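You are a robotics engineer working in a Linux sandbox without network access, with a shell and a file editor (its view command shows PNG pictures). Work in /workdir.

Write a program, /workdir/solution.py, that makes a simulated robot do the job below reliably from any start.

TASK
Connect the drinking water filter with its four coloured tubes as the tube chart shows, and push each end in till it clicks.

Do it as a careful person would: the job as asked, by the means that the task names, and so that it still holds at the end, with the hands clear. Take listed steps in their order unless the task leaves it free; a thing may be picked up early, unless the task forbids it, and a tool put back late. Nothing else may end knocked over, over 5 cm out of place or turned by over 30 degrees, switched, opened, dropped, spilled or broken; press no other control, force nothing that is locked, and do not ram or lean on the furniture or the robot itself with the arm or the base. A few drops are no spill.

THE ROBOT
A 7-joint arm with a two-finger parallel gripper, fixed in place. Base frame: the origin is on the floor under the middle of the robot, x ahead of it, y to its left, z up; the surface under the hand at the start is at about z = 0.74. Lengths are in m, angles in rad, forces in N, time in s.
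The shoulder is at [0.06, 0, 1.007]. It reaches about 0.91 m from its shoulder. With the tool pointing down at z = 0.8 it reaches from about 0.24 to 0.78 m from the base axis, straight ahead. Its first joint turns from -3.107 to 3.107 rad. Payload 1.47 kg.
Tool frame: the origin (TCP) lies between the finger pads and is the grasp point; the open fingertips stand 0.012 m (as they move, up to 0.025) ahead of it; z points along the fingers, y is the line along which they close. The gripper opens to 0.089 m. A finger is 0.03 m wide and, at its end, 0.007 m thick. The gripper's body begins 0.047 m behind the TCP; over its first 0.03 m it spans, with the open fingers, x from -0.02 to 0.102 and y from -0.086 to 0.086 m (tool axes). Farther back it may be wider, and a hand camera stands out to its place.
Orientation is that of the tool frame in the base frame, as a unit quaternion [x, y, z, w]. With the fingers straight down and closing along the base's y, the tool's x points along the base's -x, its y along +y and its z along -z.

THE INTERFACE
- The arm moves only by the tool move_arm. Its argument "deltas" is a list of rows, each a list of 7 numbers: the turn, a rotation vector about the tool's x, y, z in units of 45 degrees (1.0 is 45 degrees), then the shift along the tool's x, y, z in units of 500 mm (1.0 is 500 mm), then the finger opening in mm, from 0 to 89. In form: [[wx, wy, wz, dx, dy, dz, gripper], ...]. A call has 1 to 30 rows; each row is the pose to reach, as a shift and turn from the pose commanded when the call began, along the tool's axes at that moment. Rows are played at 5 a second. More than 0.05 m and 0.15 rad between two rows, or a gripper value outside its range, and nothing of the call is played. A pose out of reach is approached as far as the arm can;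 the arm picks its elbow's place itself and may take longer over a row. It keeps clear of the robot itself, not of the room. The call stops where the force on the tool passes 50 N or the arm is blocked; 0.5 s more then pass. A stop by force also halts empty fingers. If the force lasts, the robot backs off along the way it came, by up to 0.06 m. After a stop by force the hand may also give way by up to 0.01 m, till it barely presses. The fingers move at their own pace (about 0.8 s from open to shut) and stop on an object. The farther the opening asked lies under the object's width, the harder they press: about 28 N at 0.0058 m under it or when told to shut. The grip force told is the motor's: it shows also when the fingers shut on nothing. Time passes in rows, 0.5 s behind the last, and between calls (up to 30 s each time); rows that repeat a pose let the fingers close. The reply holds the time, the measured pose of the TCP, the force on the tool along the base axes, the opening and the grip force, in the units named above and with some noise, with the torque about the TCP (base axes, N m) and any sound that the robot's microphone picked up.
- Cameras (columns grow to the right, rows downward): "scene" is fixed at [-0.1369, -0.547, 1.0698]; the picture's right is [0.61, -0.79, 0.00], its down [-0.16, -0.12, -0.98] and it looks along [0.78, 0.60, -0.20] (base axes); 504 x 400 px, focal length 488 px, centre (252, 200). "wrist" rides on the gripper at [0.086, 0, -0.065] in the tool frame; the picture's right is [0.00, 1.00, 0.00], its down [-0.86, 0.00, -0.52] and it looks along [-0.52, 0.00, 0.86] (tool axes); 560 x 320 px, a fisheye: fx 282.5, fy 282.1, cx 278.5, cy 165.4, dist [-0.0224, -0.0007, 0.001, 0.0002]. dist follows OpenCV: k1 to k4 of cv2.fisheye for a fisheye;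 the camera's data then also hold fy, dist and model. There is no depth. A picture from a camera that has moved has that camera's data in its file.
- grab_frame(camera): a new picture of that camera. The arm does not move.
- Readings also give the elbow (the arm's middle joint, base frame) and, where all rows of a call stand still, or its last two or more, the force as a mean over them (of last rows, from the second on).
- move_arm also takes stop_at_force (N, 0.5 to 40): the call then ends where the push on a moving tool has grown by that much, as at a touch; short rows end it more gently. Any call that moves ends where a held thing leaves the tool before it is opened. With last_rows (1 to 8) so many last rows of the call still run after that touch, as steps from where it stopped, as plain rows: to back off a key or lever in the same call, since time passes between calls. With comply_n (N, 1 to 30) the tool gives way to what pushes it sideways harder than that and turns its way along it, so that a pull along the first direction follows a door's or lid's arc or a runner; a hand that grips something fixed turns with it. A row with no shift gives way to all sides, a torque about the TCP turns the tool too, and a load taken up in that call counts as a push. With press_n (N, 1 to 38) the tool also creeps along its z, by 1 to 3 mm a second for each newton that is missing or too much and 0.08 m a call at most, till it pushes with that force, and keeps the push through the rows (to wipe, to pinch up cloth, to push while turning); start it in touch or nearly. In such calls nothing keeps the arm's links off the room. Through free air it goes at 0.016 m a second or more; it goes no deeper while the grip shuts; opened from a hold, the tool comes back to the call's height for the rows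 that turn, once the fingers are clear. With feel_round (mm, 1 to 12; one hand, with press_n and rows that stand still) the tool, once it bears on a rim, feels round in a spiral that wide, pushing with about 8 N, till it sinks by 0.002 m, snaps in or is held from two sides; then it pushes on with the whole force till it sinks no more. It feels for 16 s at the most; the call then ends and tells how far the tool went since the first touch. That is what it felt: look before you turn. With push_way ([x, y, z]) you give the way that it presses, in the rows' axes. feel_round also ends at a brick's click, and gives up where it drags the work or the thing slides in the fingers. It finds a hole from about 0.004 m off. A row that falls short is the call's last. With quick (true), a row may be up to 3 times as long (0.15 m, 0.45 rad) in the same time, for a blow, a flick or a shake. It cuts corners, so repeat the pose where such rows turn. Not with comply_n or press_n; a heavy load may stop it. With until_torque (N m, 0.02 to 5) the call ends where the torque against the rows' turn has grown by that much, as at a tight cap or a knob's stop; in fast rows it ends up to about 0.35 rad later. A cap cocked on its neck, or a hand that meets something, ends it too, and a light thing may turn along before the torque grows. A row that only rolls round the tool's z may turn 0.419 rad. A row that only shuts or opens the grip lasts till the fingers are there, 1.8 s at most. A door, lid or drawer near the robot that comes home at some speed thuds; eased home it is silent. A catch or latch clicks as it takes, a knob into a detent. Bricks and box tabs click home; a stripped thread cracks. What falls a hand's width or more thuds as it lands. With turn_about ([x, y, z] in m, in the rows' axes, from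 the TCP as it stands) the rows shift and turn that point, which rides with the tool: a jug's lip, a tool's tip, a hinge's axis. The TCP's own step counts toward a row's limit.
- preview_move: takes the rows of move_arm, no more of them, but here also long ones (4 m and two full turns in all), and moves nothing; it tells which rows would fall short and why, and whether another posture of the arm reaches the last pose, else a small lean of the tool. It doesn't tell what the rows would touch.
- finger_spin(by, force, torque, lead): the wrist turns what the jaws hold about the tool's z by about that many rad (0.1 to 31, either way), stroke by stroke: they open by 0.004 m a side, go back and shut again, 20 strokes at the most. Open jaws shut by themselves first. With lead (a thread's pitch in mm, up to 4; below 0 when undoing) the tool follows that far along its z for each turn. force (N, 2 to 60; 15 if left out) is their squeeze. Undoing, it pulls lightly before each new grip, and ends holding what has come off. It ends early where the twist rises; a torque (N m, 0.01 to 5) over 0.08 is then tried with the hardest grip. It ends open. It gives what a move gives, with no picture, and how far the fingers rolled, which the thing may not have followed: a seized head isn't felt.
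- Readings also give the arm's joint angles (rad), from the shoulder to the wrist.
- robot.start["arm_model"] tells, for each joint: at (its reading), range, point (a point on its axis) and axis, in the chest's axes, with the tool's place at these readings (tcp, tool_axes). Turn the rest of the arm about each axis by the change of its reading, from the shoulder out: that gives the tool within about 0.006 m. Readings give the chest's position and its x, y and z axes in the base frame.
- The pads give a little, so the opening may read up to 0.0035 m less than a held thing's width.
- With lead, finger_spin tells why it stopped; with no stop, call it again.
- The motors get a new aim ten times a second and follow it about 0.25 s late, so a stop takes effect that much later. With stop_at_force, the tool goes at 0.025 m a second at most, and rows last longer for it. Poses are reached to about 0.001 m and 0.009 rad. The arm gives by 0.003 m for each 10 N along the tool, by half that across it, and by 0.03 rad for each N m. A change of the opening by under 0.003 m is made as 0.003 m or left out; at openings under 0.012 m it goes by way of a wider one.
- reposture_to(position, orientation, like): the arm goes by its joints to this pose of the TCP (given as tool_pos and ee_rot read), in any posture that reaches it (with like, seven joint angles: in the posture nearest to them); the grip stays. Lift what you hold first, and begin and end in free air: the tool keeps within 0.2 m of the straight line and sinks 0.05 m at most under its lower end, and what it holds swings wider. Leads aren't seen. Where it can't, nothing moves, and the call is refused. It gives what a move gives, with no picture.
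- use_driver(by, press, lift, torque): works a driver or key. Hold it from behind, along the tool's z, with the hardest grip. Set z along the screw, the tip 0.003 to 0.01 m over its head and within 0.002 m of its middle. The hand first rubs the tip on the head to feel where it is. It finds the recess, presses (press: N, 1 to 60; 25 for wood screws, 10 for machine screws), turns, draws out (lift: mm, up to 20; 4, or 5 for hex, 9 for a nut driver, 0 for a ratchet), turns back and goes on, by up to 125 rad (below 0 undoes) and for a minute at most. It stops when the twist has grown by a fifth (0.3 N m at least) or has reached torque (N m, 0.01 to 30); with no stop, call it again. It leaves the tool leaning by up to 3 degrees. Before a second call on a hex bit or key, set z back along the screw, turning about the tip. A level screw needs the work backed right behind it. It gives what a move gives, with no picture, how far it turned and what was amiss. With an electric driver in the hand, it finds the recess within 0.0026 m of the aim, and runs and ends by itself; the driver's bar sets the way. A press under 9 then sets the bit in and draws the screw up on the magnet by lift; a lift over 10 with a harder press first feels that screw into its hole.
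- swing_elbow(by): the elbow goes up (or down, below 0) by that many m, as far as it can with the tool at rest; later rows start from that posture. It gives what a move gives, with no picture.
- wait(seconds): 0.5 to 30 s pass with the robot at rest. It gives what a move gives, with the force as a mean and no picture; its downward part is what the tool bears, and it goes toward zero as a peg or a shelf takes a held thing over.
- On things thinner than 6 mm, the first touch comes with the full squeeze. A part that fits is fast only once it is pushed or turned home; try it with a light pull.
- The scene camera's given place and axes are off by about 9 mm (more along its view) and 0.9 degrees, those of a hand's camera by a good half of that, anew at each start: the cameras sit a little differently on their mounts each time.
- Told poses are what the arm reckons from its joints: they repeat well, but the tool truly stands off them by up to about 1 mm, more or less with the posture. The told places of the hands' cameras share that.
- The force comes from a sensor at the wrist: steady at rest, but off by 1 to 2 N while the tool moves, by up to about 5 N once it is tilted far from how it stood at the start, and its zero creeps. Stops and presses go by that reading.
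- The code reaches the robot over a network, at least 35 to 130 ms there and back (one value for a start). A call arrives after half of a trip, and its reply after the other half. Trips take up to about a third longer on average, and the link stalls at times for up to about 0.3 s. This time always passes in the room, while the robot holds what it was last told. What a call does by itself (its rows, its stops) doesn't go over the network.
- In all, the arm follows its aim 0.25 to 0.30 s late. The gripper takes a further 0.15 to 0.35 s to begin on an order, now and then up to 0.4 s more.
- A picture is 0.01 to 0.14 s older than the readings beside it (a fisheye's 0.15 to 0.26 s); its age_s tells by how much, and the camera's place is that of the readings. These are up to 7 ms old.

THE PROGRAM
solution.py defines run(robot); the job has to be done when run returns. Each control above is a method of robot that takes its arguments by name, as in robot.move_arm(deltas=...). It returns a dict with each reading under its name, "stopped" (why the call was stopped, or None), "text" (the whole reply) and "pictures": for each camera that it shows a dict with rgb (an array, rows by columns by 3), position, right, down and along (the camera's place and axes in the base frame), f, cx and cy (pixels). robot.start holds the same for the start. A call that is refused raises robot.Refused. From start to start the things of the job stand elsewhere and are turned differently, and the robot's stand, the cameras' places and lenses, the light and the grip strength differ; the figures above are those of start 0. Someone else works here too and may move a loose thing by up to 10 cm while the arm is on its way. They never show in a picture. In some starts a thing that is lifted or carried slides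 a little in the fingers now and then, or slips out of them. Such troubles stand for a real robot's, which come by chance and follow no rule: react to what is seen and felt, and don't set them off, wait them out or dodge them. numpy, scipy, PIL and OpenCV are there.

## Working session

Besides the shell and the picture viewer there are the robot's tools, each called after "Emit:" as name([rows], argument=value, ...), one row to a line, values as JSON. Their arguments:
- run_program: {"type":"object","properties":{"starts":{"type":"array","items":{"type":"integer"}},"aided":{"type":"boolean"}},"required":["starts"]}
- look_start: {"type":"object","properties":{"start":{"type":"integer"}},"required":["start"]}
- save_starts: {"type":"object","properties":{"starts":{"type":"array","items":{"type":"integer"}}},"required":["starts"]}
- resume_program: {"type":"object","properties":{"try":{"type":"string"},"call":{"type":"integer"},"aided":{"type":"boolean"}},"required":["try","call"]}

Start 0 reads:
t: 0.0
tool_pos: [0.4953, 0.0629, 0.9997]
ee_rot: [0.001, 1.0, -0.001, 0.0]
contact_force: [0.0, 0.0, 0.0]
ft_torque: [0.0, 0.0, 0.0]
gripper_width: 0.0887
grip_force: 0.0
joint angles: [1.628, -0.545, -1.248, 2.047, -0.534, 1.321, -2.566]
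elbow: [0.1181, -0.135, 1.2661]
chest position: [-0.0001, 0.0, 1.0069]
chest axes: [[1.0, -0.0002, 0.0], [0.0002, 1.0, 0.0], [0.0, 0.0, 1.0]]
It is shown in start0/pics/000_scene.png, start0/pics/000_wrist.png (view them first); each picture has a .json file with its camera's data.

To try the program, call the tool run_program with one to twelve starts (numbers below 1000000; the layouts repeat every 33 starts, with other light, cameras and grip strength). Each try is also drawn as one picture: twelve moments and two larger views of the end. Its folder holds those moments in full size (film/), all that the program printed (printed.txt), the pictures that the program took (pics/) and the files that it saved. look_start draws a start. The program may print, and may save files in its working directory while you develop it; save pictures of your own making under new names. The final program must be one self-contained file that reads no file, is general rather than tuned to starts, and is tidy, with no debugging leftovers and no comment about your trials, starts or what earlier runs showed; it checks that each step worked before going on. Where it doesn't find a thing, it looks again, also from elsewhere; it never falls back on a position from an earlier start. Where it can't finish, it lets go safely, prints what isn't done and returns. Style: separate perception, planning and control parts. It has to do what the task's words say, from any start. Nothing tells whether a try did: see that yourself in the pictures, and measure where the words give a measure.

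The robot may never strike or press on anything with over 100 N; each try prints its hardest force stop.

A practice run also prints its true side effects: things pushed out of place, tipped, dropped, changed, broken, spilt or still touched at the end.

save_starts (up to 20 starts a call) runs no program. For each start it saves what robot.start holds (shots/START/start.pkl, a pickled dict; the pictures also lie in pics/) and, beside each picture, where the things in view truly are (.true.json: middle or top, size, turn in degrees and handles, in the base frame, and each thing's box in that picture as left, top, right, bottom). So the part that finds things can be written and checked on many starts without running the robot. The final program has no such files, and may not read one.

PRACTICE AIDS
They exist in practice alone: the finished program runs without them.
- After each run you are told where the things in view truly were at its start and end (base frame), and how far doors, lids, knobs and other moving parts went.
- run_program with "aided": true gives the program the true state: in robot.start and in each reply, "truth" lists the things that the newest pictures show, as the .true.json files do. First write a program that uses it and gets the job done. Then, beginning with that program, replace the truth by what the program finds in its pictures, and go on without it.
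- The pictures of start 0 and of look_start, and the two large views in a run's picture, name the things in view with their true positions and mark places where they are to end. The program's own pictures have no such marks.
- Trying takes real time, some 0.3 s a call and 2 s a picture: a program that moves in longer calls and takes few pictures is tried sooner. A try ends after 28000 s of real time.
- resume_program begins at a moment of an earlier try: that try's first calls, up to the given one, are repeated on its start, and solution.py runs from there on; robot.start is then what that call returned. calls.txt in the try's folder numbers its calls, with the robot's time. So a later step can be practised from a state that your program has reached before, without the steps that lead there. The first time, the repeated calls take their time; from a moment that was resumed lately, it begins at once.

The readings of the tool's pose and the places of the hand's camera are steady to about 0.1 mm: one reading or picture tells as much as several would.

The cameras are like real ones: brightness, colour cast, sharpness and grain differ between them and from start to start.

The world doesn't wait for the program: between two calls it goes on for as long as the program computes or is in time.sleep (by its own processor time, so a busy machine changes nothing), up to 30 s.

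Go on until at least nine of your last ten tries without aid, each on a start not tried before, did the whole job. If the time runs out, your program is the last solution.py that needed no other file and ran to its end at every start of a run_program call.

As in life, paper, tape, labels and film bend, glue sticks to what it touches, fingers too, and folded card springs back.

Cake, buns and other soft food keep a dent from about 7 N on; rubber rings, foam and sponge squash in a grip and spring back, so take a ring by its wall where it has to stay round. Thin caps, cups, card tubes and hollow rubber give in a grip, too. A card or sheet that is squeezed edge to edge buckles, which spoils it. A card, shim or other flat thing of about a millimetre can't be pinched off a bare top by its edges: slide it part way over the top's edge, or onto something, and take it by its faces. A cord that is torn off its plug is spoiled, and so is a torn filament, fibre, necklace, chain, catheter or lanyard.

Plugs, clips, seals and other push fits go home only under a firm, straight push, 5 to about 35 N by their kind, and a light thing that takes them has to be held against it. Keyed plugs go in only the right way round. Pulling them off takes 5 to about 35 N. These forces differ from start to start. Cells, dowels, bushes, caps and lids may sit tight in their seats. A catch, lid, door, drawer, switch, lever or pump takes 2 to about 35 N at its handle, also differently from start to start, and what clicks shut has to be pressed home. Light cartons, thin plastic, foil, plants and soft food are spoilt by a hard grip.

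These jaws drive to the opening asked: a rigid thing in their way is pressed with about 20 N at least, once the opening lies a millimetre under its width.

```bash
cd /workdir; ls -laR . | head -50; cat start0/pics/*.json; nproc; free -g; python3 -c "import sys, numpy, scipy, cv2, PIL; print(sys.version, numpy.__version__, scipy.__version__, cv2.__version__, PIL.__version__)"; pip list 2>/dev/null
```

```text
.:
total 16
drwxr-xr-x  4 agent agent 4096 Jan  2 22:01 .
drwxr-xr-x 22 root  root  4096 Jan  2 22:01 ..
drwxr-xr-x  2 agent agent 4096 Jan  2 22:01 pics
drwxr-xr-x  3 agent agent 4096 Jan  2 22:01 start0

./pics:
total 8
drwxr-xr-x 2 agent agent 4096 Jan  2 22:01 .
drwxr-xr-x 4 agent agent 4096 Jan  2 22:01 ..

./start0:
total 12
drwxr-xr-x 3 agent agent 4096 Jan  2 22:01 .
drwxr-xr-x 4 agent agent 4096 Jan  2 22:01 ..
drwxr-xr-x 2 agent agent 4096 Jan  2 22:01 pics

./start0/pics:
total 588
drwxr-xr-x 2 agent agent   4096 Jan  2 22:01 .
drwxr-xr-x 3 agent agent   4096 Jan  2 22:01 ..
-rw-r--r-- 1 agent agent    199 Jan  1  1970 000_scene.json
-rw-r--r-- 1 agent agent 306676 Jan  1  1970 000_scene.png
-rw-r--r-- 1 agent agent    273 Jan  1  1970 000_wrist.json
-rw-r--r-- 1 agent agent 274862 Jan  1  1970 000_wrist.png
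{"position": [-0.1369, -0.547, 1.0698], "right": [0.6112, -0.7915, 0.0], "down": [-0.1552, -0.1199, -0.9806], "along": [0.7761, 0.5993, -0.1961], "f": 488.1, "cx": 252.0, "cy": 200.0, "age_s": 0.046}{"position": [0.4079, 0.0631, 1.0647], "right": [0.0013, 1.0, -0.0013], "down": [0.8555, -0.0004, 0.5177], "along": [0.5177, -0.0017, -0.8555], "f": 282.5, "cx": 278.5, "cy": 165.4, "fy": 282.1, "dist": [-0.0224, -0.0007, 0.001, 0.0002], "model": "fisheye", "age_s": 0.216}2
               total        used        free      shared  buff/cache   available
Mem:               3           0           3           0           0           3
Swap:              0           0           0
3.13.15 (main, Aug  5 2026, 12:25:43) [GCC 15.3.0] 2.3.5 1.16.1 4.12.0 12.3.0
```

View /workdir/start0/pics/000_scene.png

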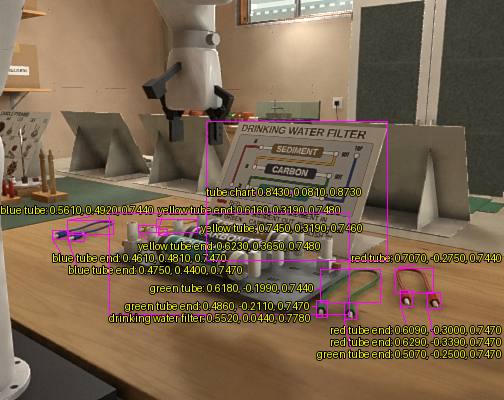

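View /workdir/start0/pics/000_wrist.png

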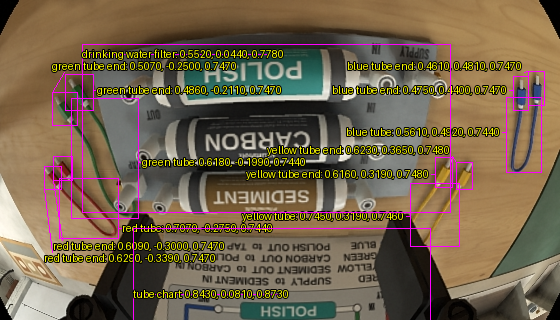

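Emit:
save_starts(starts=[0,1,2,3,4,5,6,7,8,9,10,11])

```text
shots/0: start.pkl, pics/000_scene.true.json, pics/000_wrist.true.json
shots/1: start.pkl, pics/000_scene.true.json, pics/000_wrist.true.json
shots/2: start.pkl, pics/000_scene.true.json, pics/000_wrist.true.json
shots/3: start.pkl, pics/000_scene.true.json, pics/000_wrist.true.json
shots/4: start.pkl, pics/000_scene.true.json, pics/000_wrist.true.json
shots/5: start.pkl, pics/000_scene.true.json, pics/000_wrist.true.json
shots/6: start.pkl, pics/000_scene.true.json, pics/000_wrist.true.json
shots/7: start.pkl, pics/000_scene.true.json, pics/000_wrist.true.json
shots/8: start.pkl, pics/000_scene.true.json, pics/000_wrist.true.json
shots/9: start.pkl, pics/000_scene.true.json, pics/000_wrist.true.json
shots/10: start.pkl, pics/000_scene.true.json, pics/000_wrist.true.json
shots/11: start.pkl, pics/000_scene.true.json, pics/000_wrist.true.json
```

```bash
cd /workdir; ls -R shots | head -40; cat shots/0/pics/*.true.json; cat shots/0/*.json
```

```text
shots:
0
1
10
11
2
3
4
5
6
7
8
9

shots/0:
pics
start.pkl

shots/0/pics:
000_scene.json
000_scene.png
000_scene.true.json
000_wrist.json
000_wrist.png
000_wrist.true.json

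shots/1:
pics
start.pkl

shots/1/pics:
000_scene.json
000_scene.png
000_scene.true.json
000_wrist.json
000_wrist.png
000_wrist.true.json

shots/10:
pics
{"time_s": 0.0, "things": [{"name": "red tube", "centre": [0.707, -0.275, 0.744], "corners": [[0.767, -0.261, 0.743], [0.748, -0.234, 0.743], [0.632, -0.288, 0.747], [0.652, -0.327, 0.747]], "top_z": 0.748, "box": [395, 268, 433, 293]}, {"name": "red tube end", "centre": [0.609, -0.3, 0.747], "size": [0.017, 0.015, 0.041], "yaw": -63.0, "tilt": 90, "foot_top_z": [0.74, 0.755], "box": [400, 290, 412, 306]}, {"name": "red tube end", "centre": [0.629, -0.339, 0.747], "size": [0.017, 0.015, 0.041], "yaw": -63.0, "tilt": 90, "foot_top_z": [0.74, 0.755], "box": [427, 292, 440, 308]}, {"name": "yellow tube", "centre": [0.745, 0.319, 0.746], "corners": [[0.832, 0.325, 0.746], [0.648, 0.36, 0.748], [0.641, 0.313, 0.748], [0.826, 0.288, 0.755]], "top_z": 0.755, "box": [156, 219, 197, 232]}, {"name": "yellow tube end", "centre": [0.623, 0.365, 0.748], "size": [0.017, 0.015, 0.041], "yaw": -100.0, "tilt": 90, "foot_top_z": [0.739, 0.757], "box": [138, 225, 156, 232]}, {"name": "yellow tube end", "centre": [0.616, 0.319, 0.748], "size": [0.017, 0.015, 0.041], "yaw": -103.0, "tilt": 91, "foot_top_z": [0.739, 0.758], "box": [158, 229, 167, 235]}, {"name": "green tube", "centre": [0.618, -0.199, 0.744], "corners": [[0.704, -0.209, 0.743], [0.699, -0.173, 0.743], [0.508, -0.199, 0.747], [0.529, -0.238, 0.747]], "top_z": 0.748, "box": [320, 269, 380, 302]}, {"name": "green tube end", "centre": [0.486, -0.211, 0.747], "size": [0.017, 0.015, 0.041], "yaw": -61.0, "tilt": 90, "foot_top_z": [0.74, 0.755], "box": [316, 300, 327, 317]}, {"name": "green tube end", "centre": [0.507, -0.25, 0.747], "size": [0.017, 0.015, 0.041], "yaw": -61.0, "tilt":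 90, "foot_top_z": [0.74, 0.755], "box": [344, 302, 356, 319]}, {"name": "blue tube", "centre": [0.561, 0.492, 0.744], "corners": [[0.619, 0.492, 0.743], [0.613, 0.524, 0.743], [0.485, 0.489, 0.747], [0.499, 0.448, 0.747]], "top_z": 0.748, "box": [67, 220, 113, 234]}, {"name": "blue tube end", "centre": [0.461, 0.481, 0.747], "size": [0.017, 0.015, 0.041], "yaw": -71.0, "tilt": 90, "foot_top_z": [0.74, 0.755], "box": [52, 230, 68, 239]}, {"name": "blue tube end", "centre": [0.475, 0.44, 0.747], "size": [0.017, 0.015, 0.041], "yaw": -71.0, "tilt": 90, "foot_top_z": [0.74, 0.755], "box": [68, 232, 84, 241]}, {"name": "drinking water filter", "centre": [0.552, 0.044, 0.778], "size": [0.43, 0.224, 0.076], "yaw": -89.0, "tilt": 0, "foot_top_z": [0.74, 0.816], "box": [109, 213, 349, 314]}, {"name": "tube chart", "centre": [0.843, 0.081, 0.873], "size": [0.42, 0.193, 0.265], "yaw": -91.0, "tilt": 0, "foot_top_z": [0.74, 1.006], "box": [206, 121, 387, 260]}]}{"time_s": 0.0, "things": [{"name": "red tube", "centre": [0.707, -0.275, 0.744], "corners": [[0.767, -0.261, 0.743], [0.748, -0.234, 0.743], [0.632, -0.288, 0.747], [0.652, -0.327, 0.747]], "top_z": 0.748, "box": [59, 178, 118, 238]}, {"name": "red tube end", "centre": [0.609, -0.3, 0.747], "size": [0.017, 0.015, 0.041], "yaw": -63.0, "tilt": 90, "foot_top_z": [0.74, 0.755], "box": [53, 156, 72, 180]}, {"name": "red tube end", "centre": [0.629, -0.339, 0.747], "size": [0.017, 0.015, 0.041], "yaw": -63.0, "tilt": 90, "foot_top_z": [0.74, 0.755], "box": [44, 166, 61, 189]}, {"name": "yellow tube", "centre": [0.745, 0.319, 0.746], "corners": [[0.832, 0.325, 0.746], [0.648, 0.36, 0.748], [0.641, 0.313, 0.748], [0.826, 0.288, 0.755]], "top_z": 0.755, "box": [410, 183, 459, 246]}, {"name": "yellow tube end", "centre": [0.623, 0.365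, 0.748], "size": [0.017, 0.015, 0.041], "yaw": -100.0, "tilt": 90, "foot_top_z": [0.739, 0.757], "box": [456, 162, 472, 189]}, {"name": "yellow tube end", "centre": [0.616, 0.319, 0.748], "size": [0.017, 0.015, 0.041], "yaw": -103.0, "tilt": 91, "foot_top_z": [0.739, 0.758], "box": [435, 157, 452, 187]}, {"name": "green tube", "centre": [0.618, -0.199, 0.744], "corners": [[0.704, -0.209, 0.743], [0.699, -0.173, 0.743], [0.508, -0.199, 0.747], [0.529, -0.238, 0.747]], "top_z": 0.748, "box": [71, 98, 138, 218]}, {"name": "green tube end", "centre": [0.486, -0.211, 0.747], "size": [0.017, 0.015, 0.041], "yaw": -61.0, "tilt": 90, "foot_top_z": [0.74, 0.755], "box": [65, 74, 93, 110]}, {"name": "green tube end", "centre": [0.507, -0.25, 0.747], "size": [0.017, 0.015, 0.041], "yaw": -61.0, "tilt": 90, "foot_top_z": [0.74, 0.755], "box": [52, 92, 77, 125]}, {"name": "blue tube", "centre": [0.561, 0.492, 0.744], "corners": [[0.619, 0.492, 0.743], [0.613, 0.524, 0.743], [0.485, 0.489, 0.747], [0.499, 0.448, 0.747]], "top_z": 0.748, "box": [506, 97, 541, 172]}, {"name": "blue tube end", "centre": [0.461, 0.481, 0.747], "size": [0.017, 0.015, 0.041], "yaw": -71.0, "tilt": 90, "foot_top_z": [0.74, 0.755], "box": [528, 71, 544, 105]}, {"name": "blue tube end", "centre": [0.475, 0.44, 0.747], "size": [0.017, 0.015, 0.041], "yaw": -71.0, "tilt": 90, "foot_top_z": [0.74, 0.755], "box": [513, 76, 528, 110]}, {"name": "drinking water filter", "centre": [0.552, 0.044, 0.778], "size": [0.43, 0.224, 0.076], "yaw": -89.0, "tilt": 0, "foot_top_z": [0.74, 0.816], "box": [82, 44, 450, 212]}, {"name": "tube chart", "centre": [0.843, 0.081, 0.873], "size": [0.42, 0.193, 0.265], "yaw": -91.0, "tilt": 0, "foot_top_z": [0.74, 1.006], "box": [133, 228, 430, 363]}]}cat: 'shots/0/*.json': No such file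 or directory
```

```bash
cd /workdir; mkdir -p viz; cat > mont.py <<'E'
import sys, cv2, numpy as np
def mont(files, cols, scale, out):
    ims=[cv2.resize(cv2.imread(f),None,fx=scale,fy=scale,interpolation=cv2.INTER_CUBIC) for f in files]
    h=max(i.shape[0] for i in ims); w=max(i.shape[1] for i in ims)
    rows=(len(ims)+cols-1)//cols
    M=np.zeros((rows*h,cols*w,3),np.uint8)
    for k,i in enumerate(ims):
        M[k//cols*h:k//cols*h+i.shape[0],k%cols*w:k%cols*w+i.shape[1]]=i
    cv2.imwrite(out,M)
if __name__=='__main__':
    mont(sys.argv[4:],int(sys.argv[2]),float(sys.argv[3]),sys.argv[1])
E
python3 mont.py viz/w.png 3 1 shots/{0..11}/pics/000_wrist.png; python3 mont.py viz/s.png 3 1 shots/{0..11}/pics/000_scene.png
python3 mont.py viz/w0.png 1 3 shots/0/pics/000_wrist.png;python3 mont.py viz/s0.png 1 3 shots/0/pics/000_scene.png
python3 -c "
import pickle
s=pickle.load(open('shots/0/start.pkl','rb'))
for k,v in s.items():
    if k=='pictures':
        for c,p in v.items(): print(c,{a:(b if a!='rgb' else b.shape) for a,b in p.items()})
    else: print(k,repr(v))
"
```

```text
stopped None
text 't: 0.0\ntool_pos: [0.4953, 0.0629, 0.9997]\nee_rot: [0.001, 1.0, -0.001, 0.0]\ncontact_force: [0.0, 0.0, 0.0]\nft_torque: [0.0, 0.0, 0.0]\ngripper_width: 0.0887\ngrip_force: 0.0\njoint angles: [1.628, -0.545, -1.248, 2.047, -0.534, 1.321, -2.566]\nelbow: [0.1181, -0.135, 1.2661]\nchest position: [-0.0001, 0.0, 1.0069]\nchest axes: [[1.0, -0.0002, 0.0], [0.0002, 1.0, 0.0], [0.0, 0.0, 1.0]]'
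t 0.0
tool_pos [0.4953, 0.0629, 0.9997]
ee_rot [0.001, 1.0, -0.001, 0.0]
contact_force [0.0, 0.0, 0.0]
ft_torque [0.0, 0.0, 0.0]
gripper_width 0.0887
grip_force 0.0
joint angles [1.628, -0.545, -1.248, 2.047, -0.534, 1.321, -2.566]
elbow [0.1181, -0.135, 1.2661]
chest position [-0.0001, 0.0, 1.0069]
chest axes [[1.0, -0.0002, 0.0], [0.0002, 1.0, 0.0], [0.0, 0.0, 1.0]]
scene {'position': array([-0.1369, -0.547 ,  1.0698]), 'right': array([ 0.6112, -0.7915,  0.    ]), 'down': array([-0.1552, -0.1199, -0.9806]), 'along': array([ 0.7761,  0.5993, -0.1961]), 'f': 488.1, 'cx': 252.0, 'cy': 200.0, 'age_s': 0.046, 'rgb': (400, 504, 3)}
wrist {'position': array([0.4079, 0.0631, 1.0647]), 'right': array([ 0.0013,  1.    , -0.0013]), 'down': array([ 8.555e-01, -4.000e-04,  5.177e-01]), 'along': array([ 0.5177, -0.0017, -0.8555]), 'f': 282.5, 'cx': 278.5, 'cy': 165.4, 'fy': 282.1, 'dist': array([-0.0224, -0.0007,  0.001 ,  0.0002]), 'model': 'fisheye', 'age_s': 0.216, 'rgb': (320, 560, 3)}
arm_model {'at': [1.62839, -0.54542, -1.24774, 2.04797, -0.53355, 1.32191, -2.56546], 'range': [[-3.05433, 3.05433], [-2.02458, 2.05949], [-3.05433, 3.05433], [-0.05236, 3.15905], [-3.05433, 3.05433], [-1.65806, 3.10669], [-3.05433, 3.05433]], 'point': [[0.06, 0.0, 0.0], [0.06, 0.0, 0.0], [0.0688, -0.1517, 0.2505], [0.1176, -0.1347, 0.2591], [0.4314, 0.0218, 0.2395], [0.4314, 0.0218, 0.2395], [0.4952, 0.063, 0.1425]], 'axis': [[0.0, 0.0, 1.0], [-0.9983, -0.0576, 0.0], [0.0299, -0.5179, 0.8549], [-0.3636, 0.7911, 0.4919], [0.8133, 0.527, -0.2464], [-0.5441, 0.839, -0.0012], [0.0006, -0.001, -1.0]], 'slides': [False, False, False, False, False, False, False], 'tcp': [0.4953, 0.0629, -0.0073], 'tool_axes': [[-1.0, 0.0009, -0.0006], [0.0009, 1.0, -0.001], [0.0006, -0.001, -1.0]]}
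```

View /workdir/viz/w.png

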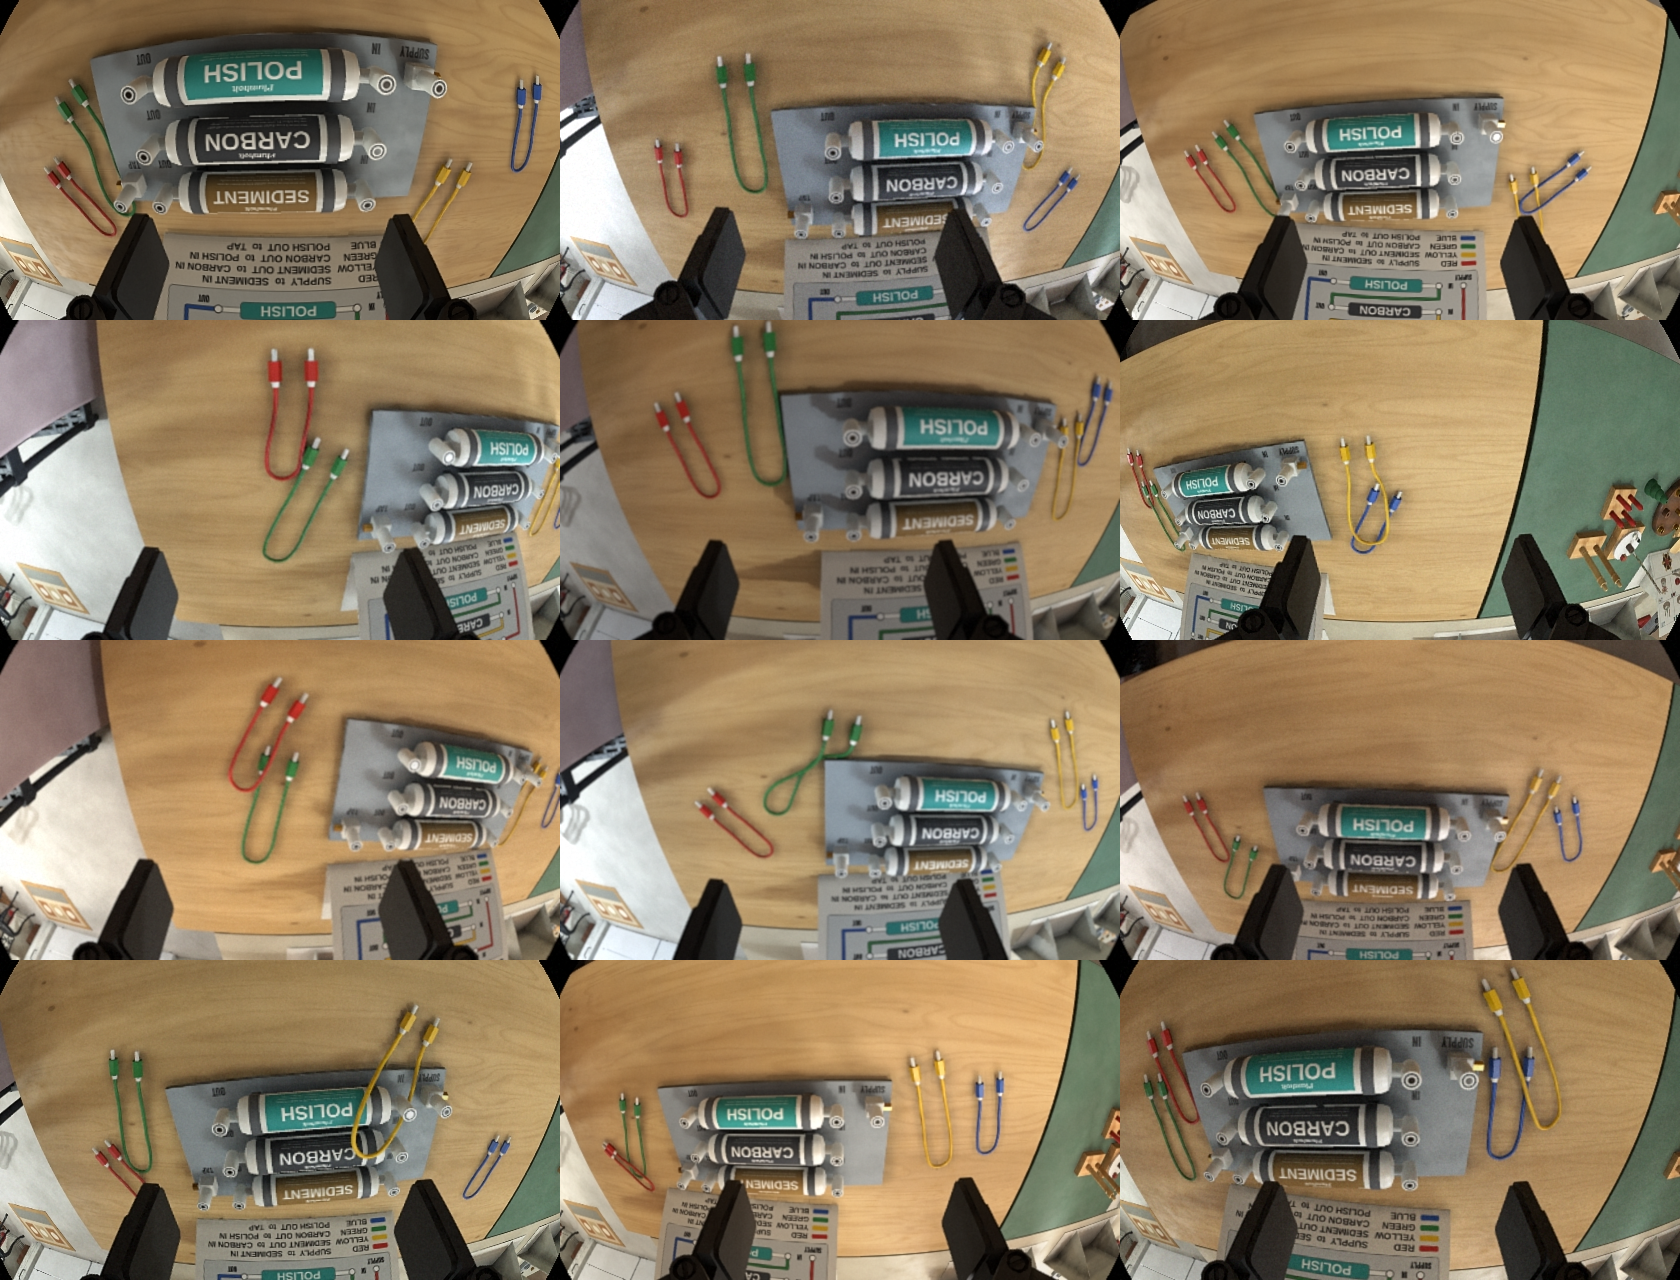

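View /workdir/viz/s.png

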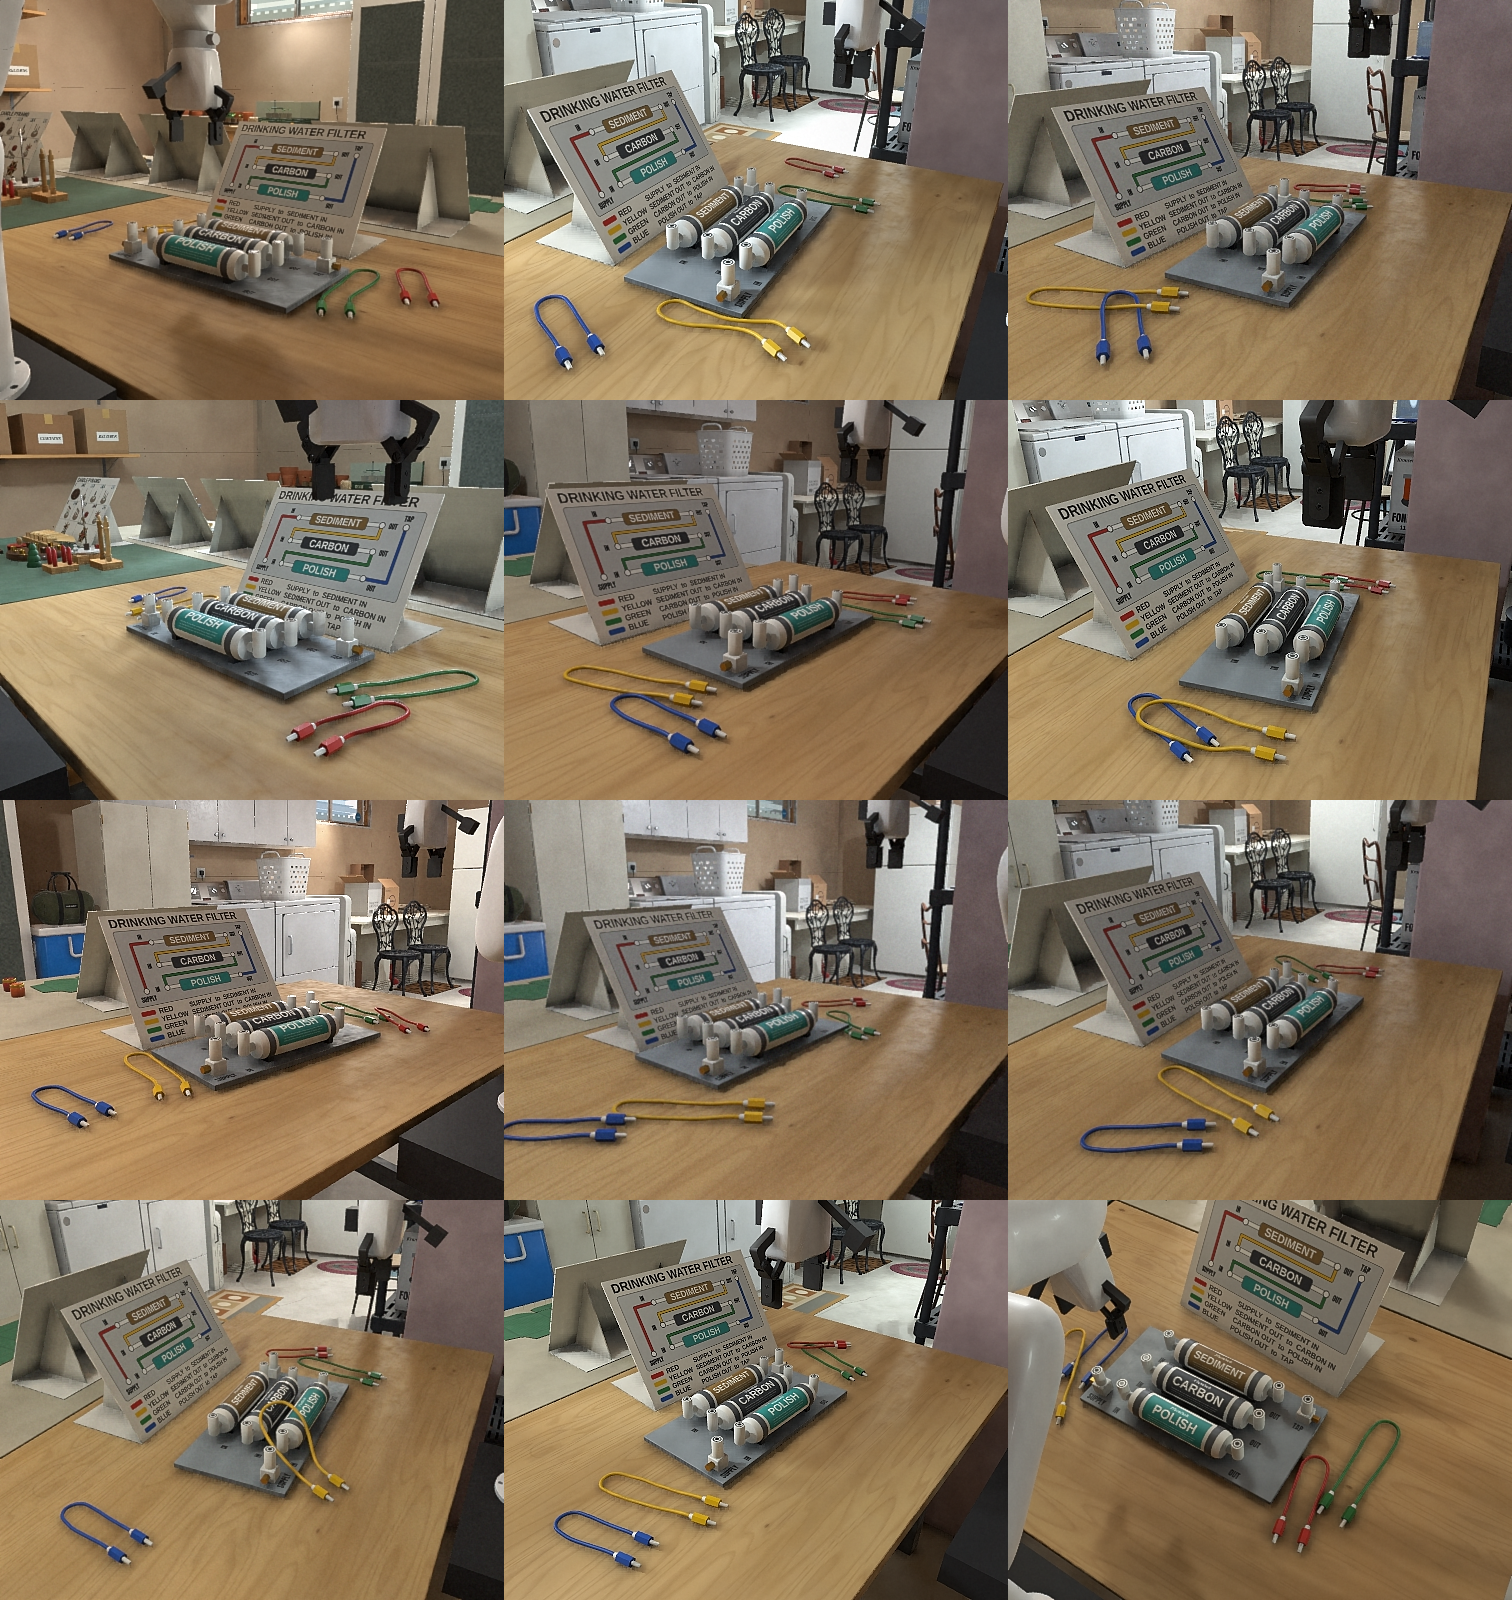

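View /workdir/viz/w0.png

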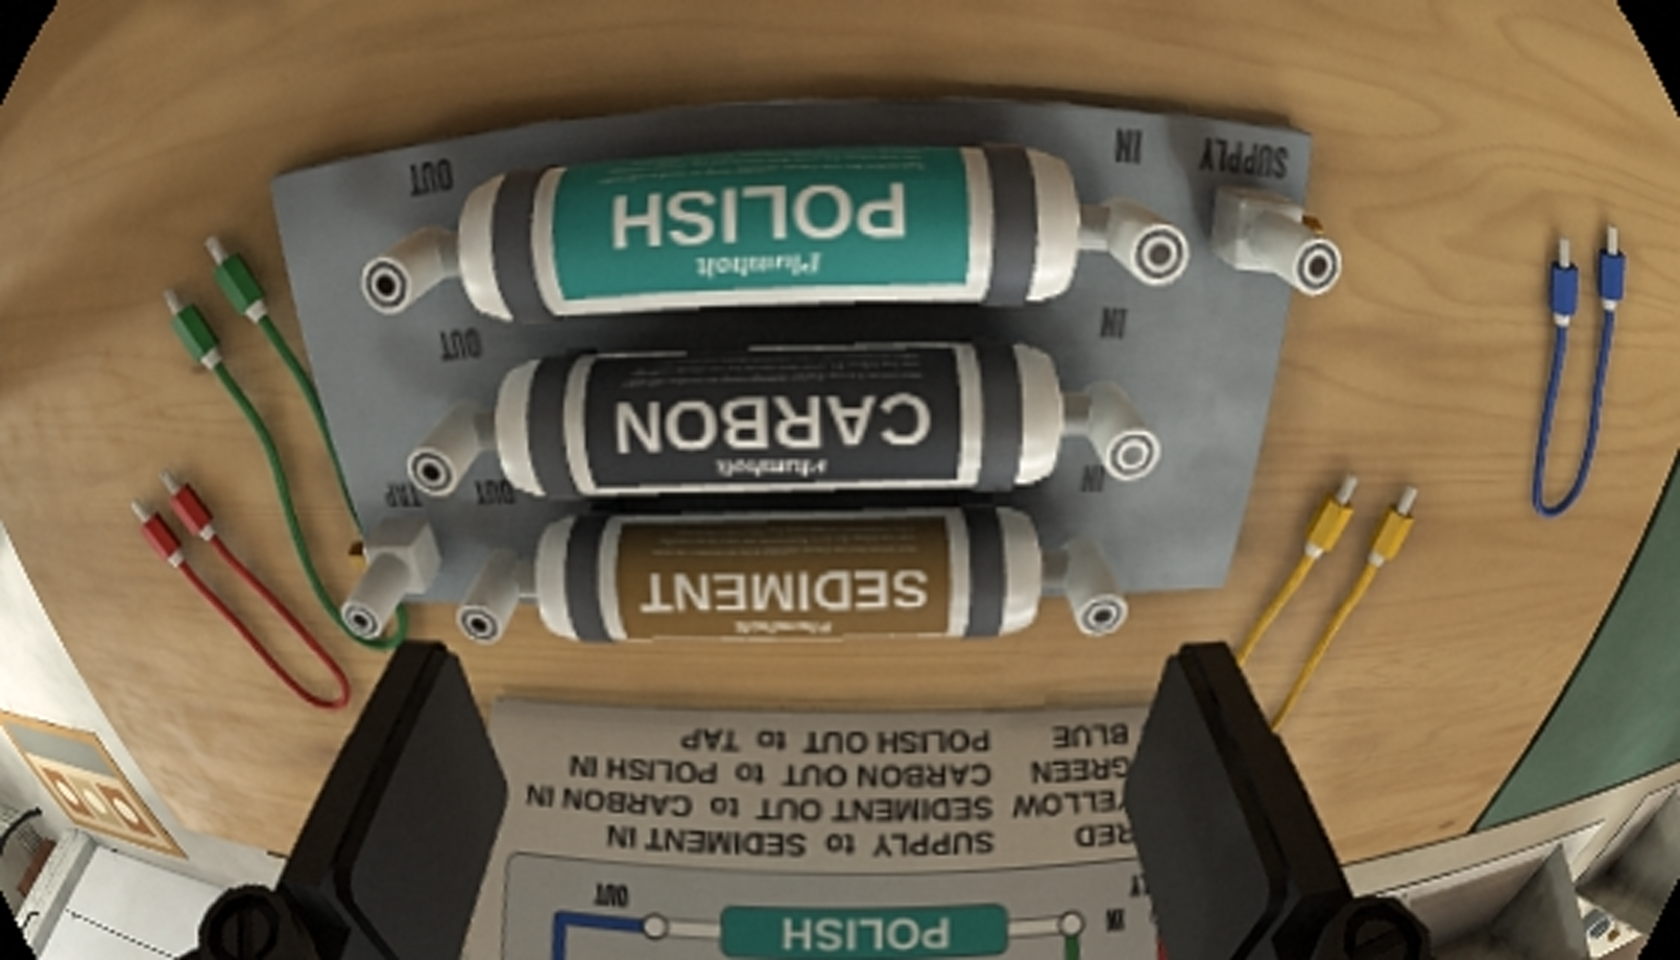

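View /workdir/viz/s0.png

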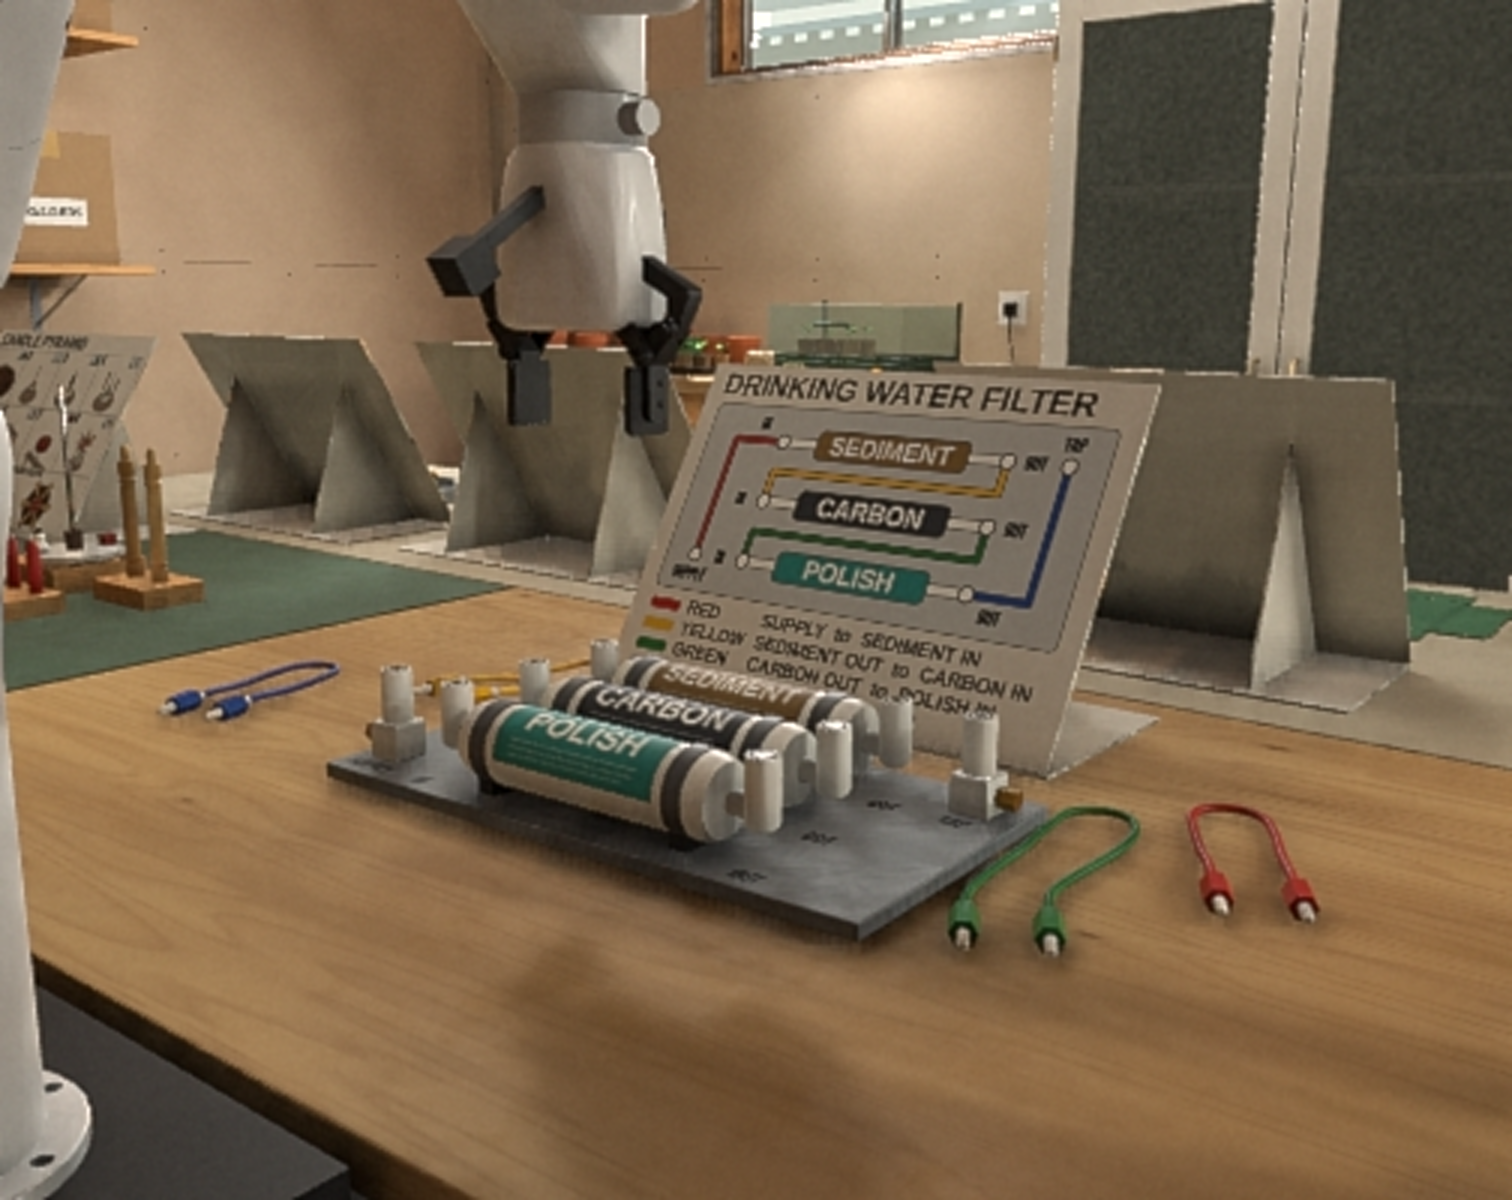

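Emit:
save_starts(starts=[12,13,14,15,16,17,18,19,20,21,22,23,24,25,26,27,28,29,30,31])

```text
shots/12: start.pkl, pics/000_scene.true.json, pics/000_wrist.true.json
shots/13: start.pkl, pics/000_scene.true.json, pics/000_wrist.true.json
shots/14: start.pkl, pics/000_scene.true.json, pics/000_wrist.true.json
shots/15: start.pkl, pics/000_scene.true.json, pics/000_wrist.true.json
shots/16: start.pkl, pics/000_scene.true.json, pics/000_wrist.true.json
shots/17: start.pkl, pics/000_scene.true.json, pics/000_wrist.true.json
shots/18: start.pkl, pics/000_scene.true.json, pics/000_wrist.true.json
shots/19: start.pkl, pics/000_scene.true.json, pics/000_wrist.true.json
shots/20: start.pkl, pics/000_scene.true.json, pics/000_wrist.true.json
shots/21: start.pkl, pics/000_scene.true.json, pics/000_wrist.true.json
shots/22: start.pkl, pics/000_scene.true.json, pics/000_wrist.true.json
shots/23: start.pkl, pics/000_scene.true.json, pics/000_wrist.true.json
shots/24: start.pkl, pics/000_scene.true.json, pics/000_wrist.true.json
shots/25: start.pkl, pics/000_scene.true.json, pics/000_wrist.true.json
shots/26: start.pkl, pics/000_scene.true.json, pics/000_wrist.true.json
shots/27: start.pkl, pics/000_scene.true.json, pics/000_wrist.true.json
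shots/28: start.pkl, pics/000_scene.true.json, pics/000_wrist.true.json
shots/29: start.pkl, pics/000_scene.true.json, pics/000_wrist.true.json
shots/30: start.pkl, pics/000_scene.true.json, pics/000_wrist.true.json
shots/31: start.pkl, pics/000_scene.true.json, pics/000_wrist.true.json
```

Emit:
save_starts(starts=[32,33,34,35])

```text
shots/32: start.pkl, pics/000_scene.true.json, pics/000_wrist.true.json
shots/33: start.pkl, pics/000_scene.true.json, pics/000_wrist.true.json
shots/34: start.pkl, pics/000_scene.true.json, pics/000_wrist.true.json
shots/35: start.pkl, pics/000_scene.true.json, pics/000_wrist.true.json
```

```bash
cd /workdir; python3 mont.py viz/w.png 4 0.85 shots/{12..35}/pics/000_wrist.png
cat > summ.py <<'E'
import json,pickle,numpy as np
for s in range(36):
    T={}
    for c in('scene','wrist'):
        for t in json.load(open(f'shots/{s}/pics/000_{c}.true.json'))['things']:
            T[(t['name'],tuple(t['centre']))]=t
    st=pickle.load(open(f'shots/{s}/start.pkl','rb'))
    f=[t for t in T.values() if 'filter' in t['name']][0]; ch=[t for t in T.values() if 'chart' in t['name']][0]
    print(s,'tool',st['tool_pos'],'sh',st['chest position'][2],'F',f['centre'],f['yaw'],f['size'],'C',ch['centre'],ch['yaw'])
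    print('    ',' '.join(f"{t['name'][0]}({t['centre'][0]:.2f},{t['centre'][1]:.2f},{t['centre'][2]-f['foot_top_z'][0]:.3f},{t['yaw']:.0f})" for t in T.values() if 'end' in t['name']))
E
python3 summ.py
```

```text
0 tool [0.4953, 0.0629, 0.9997] sh 1.0069 F [0.552, 0.044, 0.778] -89.0 [0.43, 0.224, 0.076] C [0.843, 0.081, 0.873] -91.0
     r(0.61,-0.30,0.007,-63) r(0.63,-0.34,0.007,-63) y(0.62,0.36,0.008,-100) y(0.62,0.32,0.008,-103) g(0.49,-0.21,0.007,-61) g(0.51,-0.25,0.007,-61) b(0.46,0.48,0.007,-71) b(0.47,0.44,0.007,-71)Traceback (most recent call last):
  File "/workdir/summ.py", line 8, in <module>
    f=[t for t in T.values() if 'filter' in t['name']][0]; ch=[t for t in T.values() if 'chart' in t['name']][0]
                                                              ~~~~~~~~~~~~~~~~~~~~~~~~~~~~~~~~~~~~~~~~~~~~~~~^^^
IndexError: list index out of range
```

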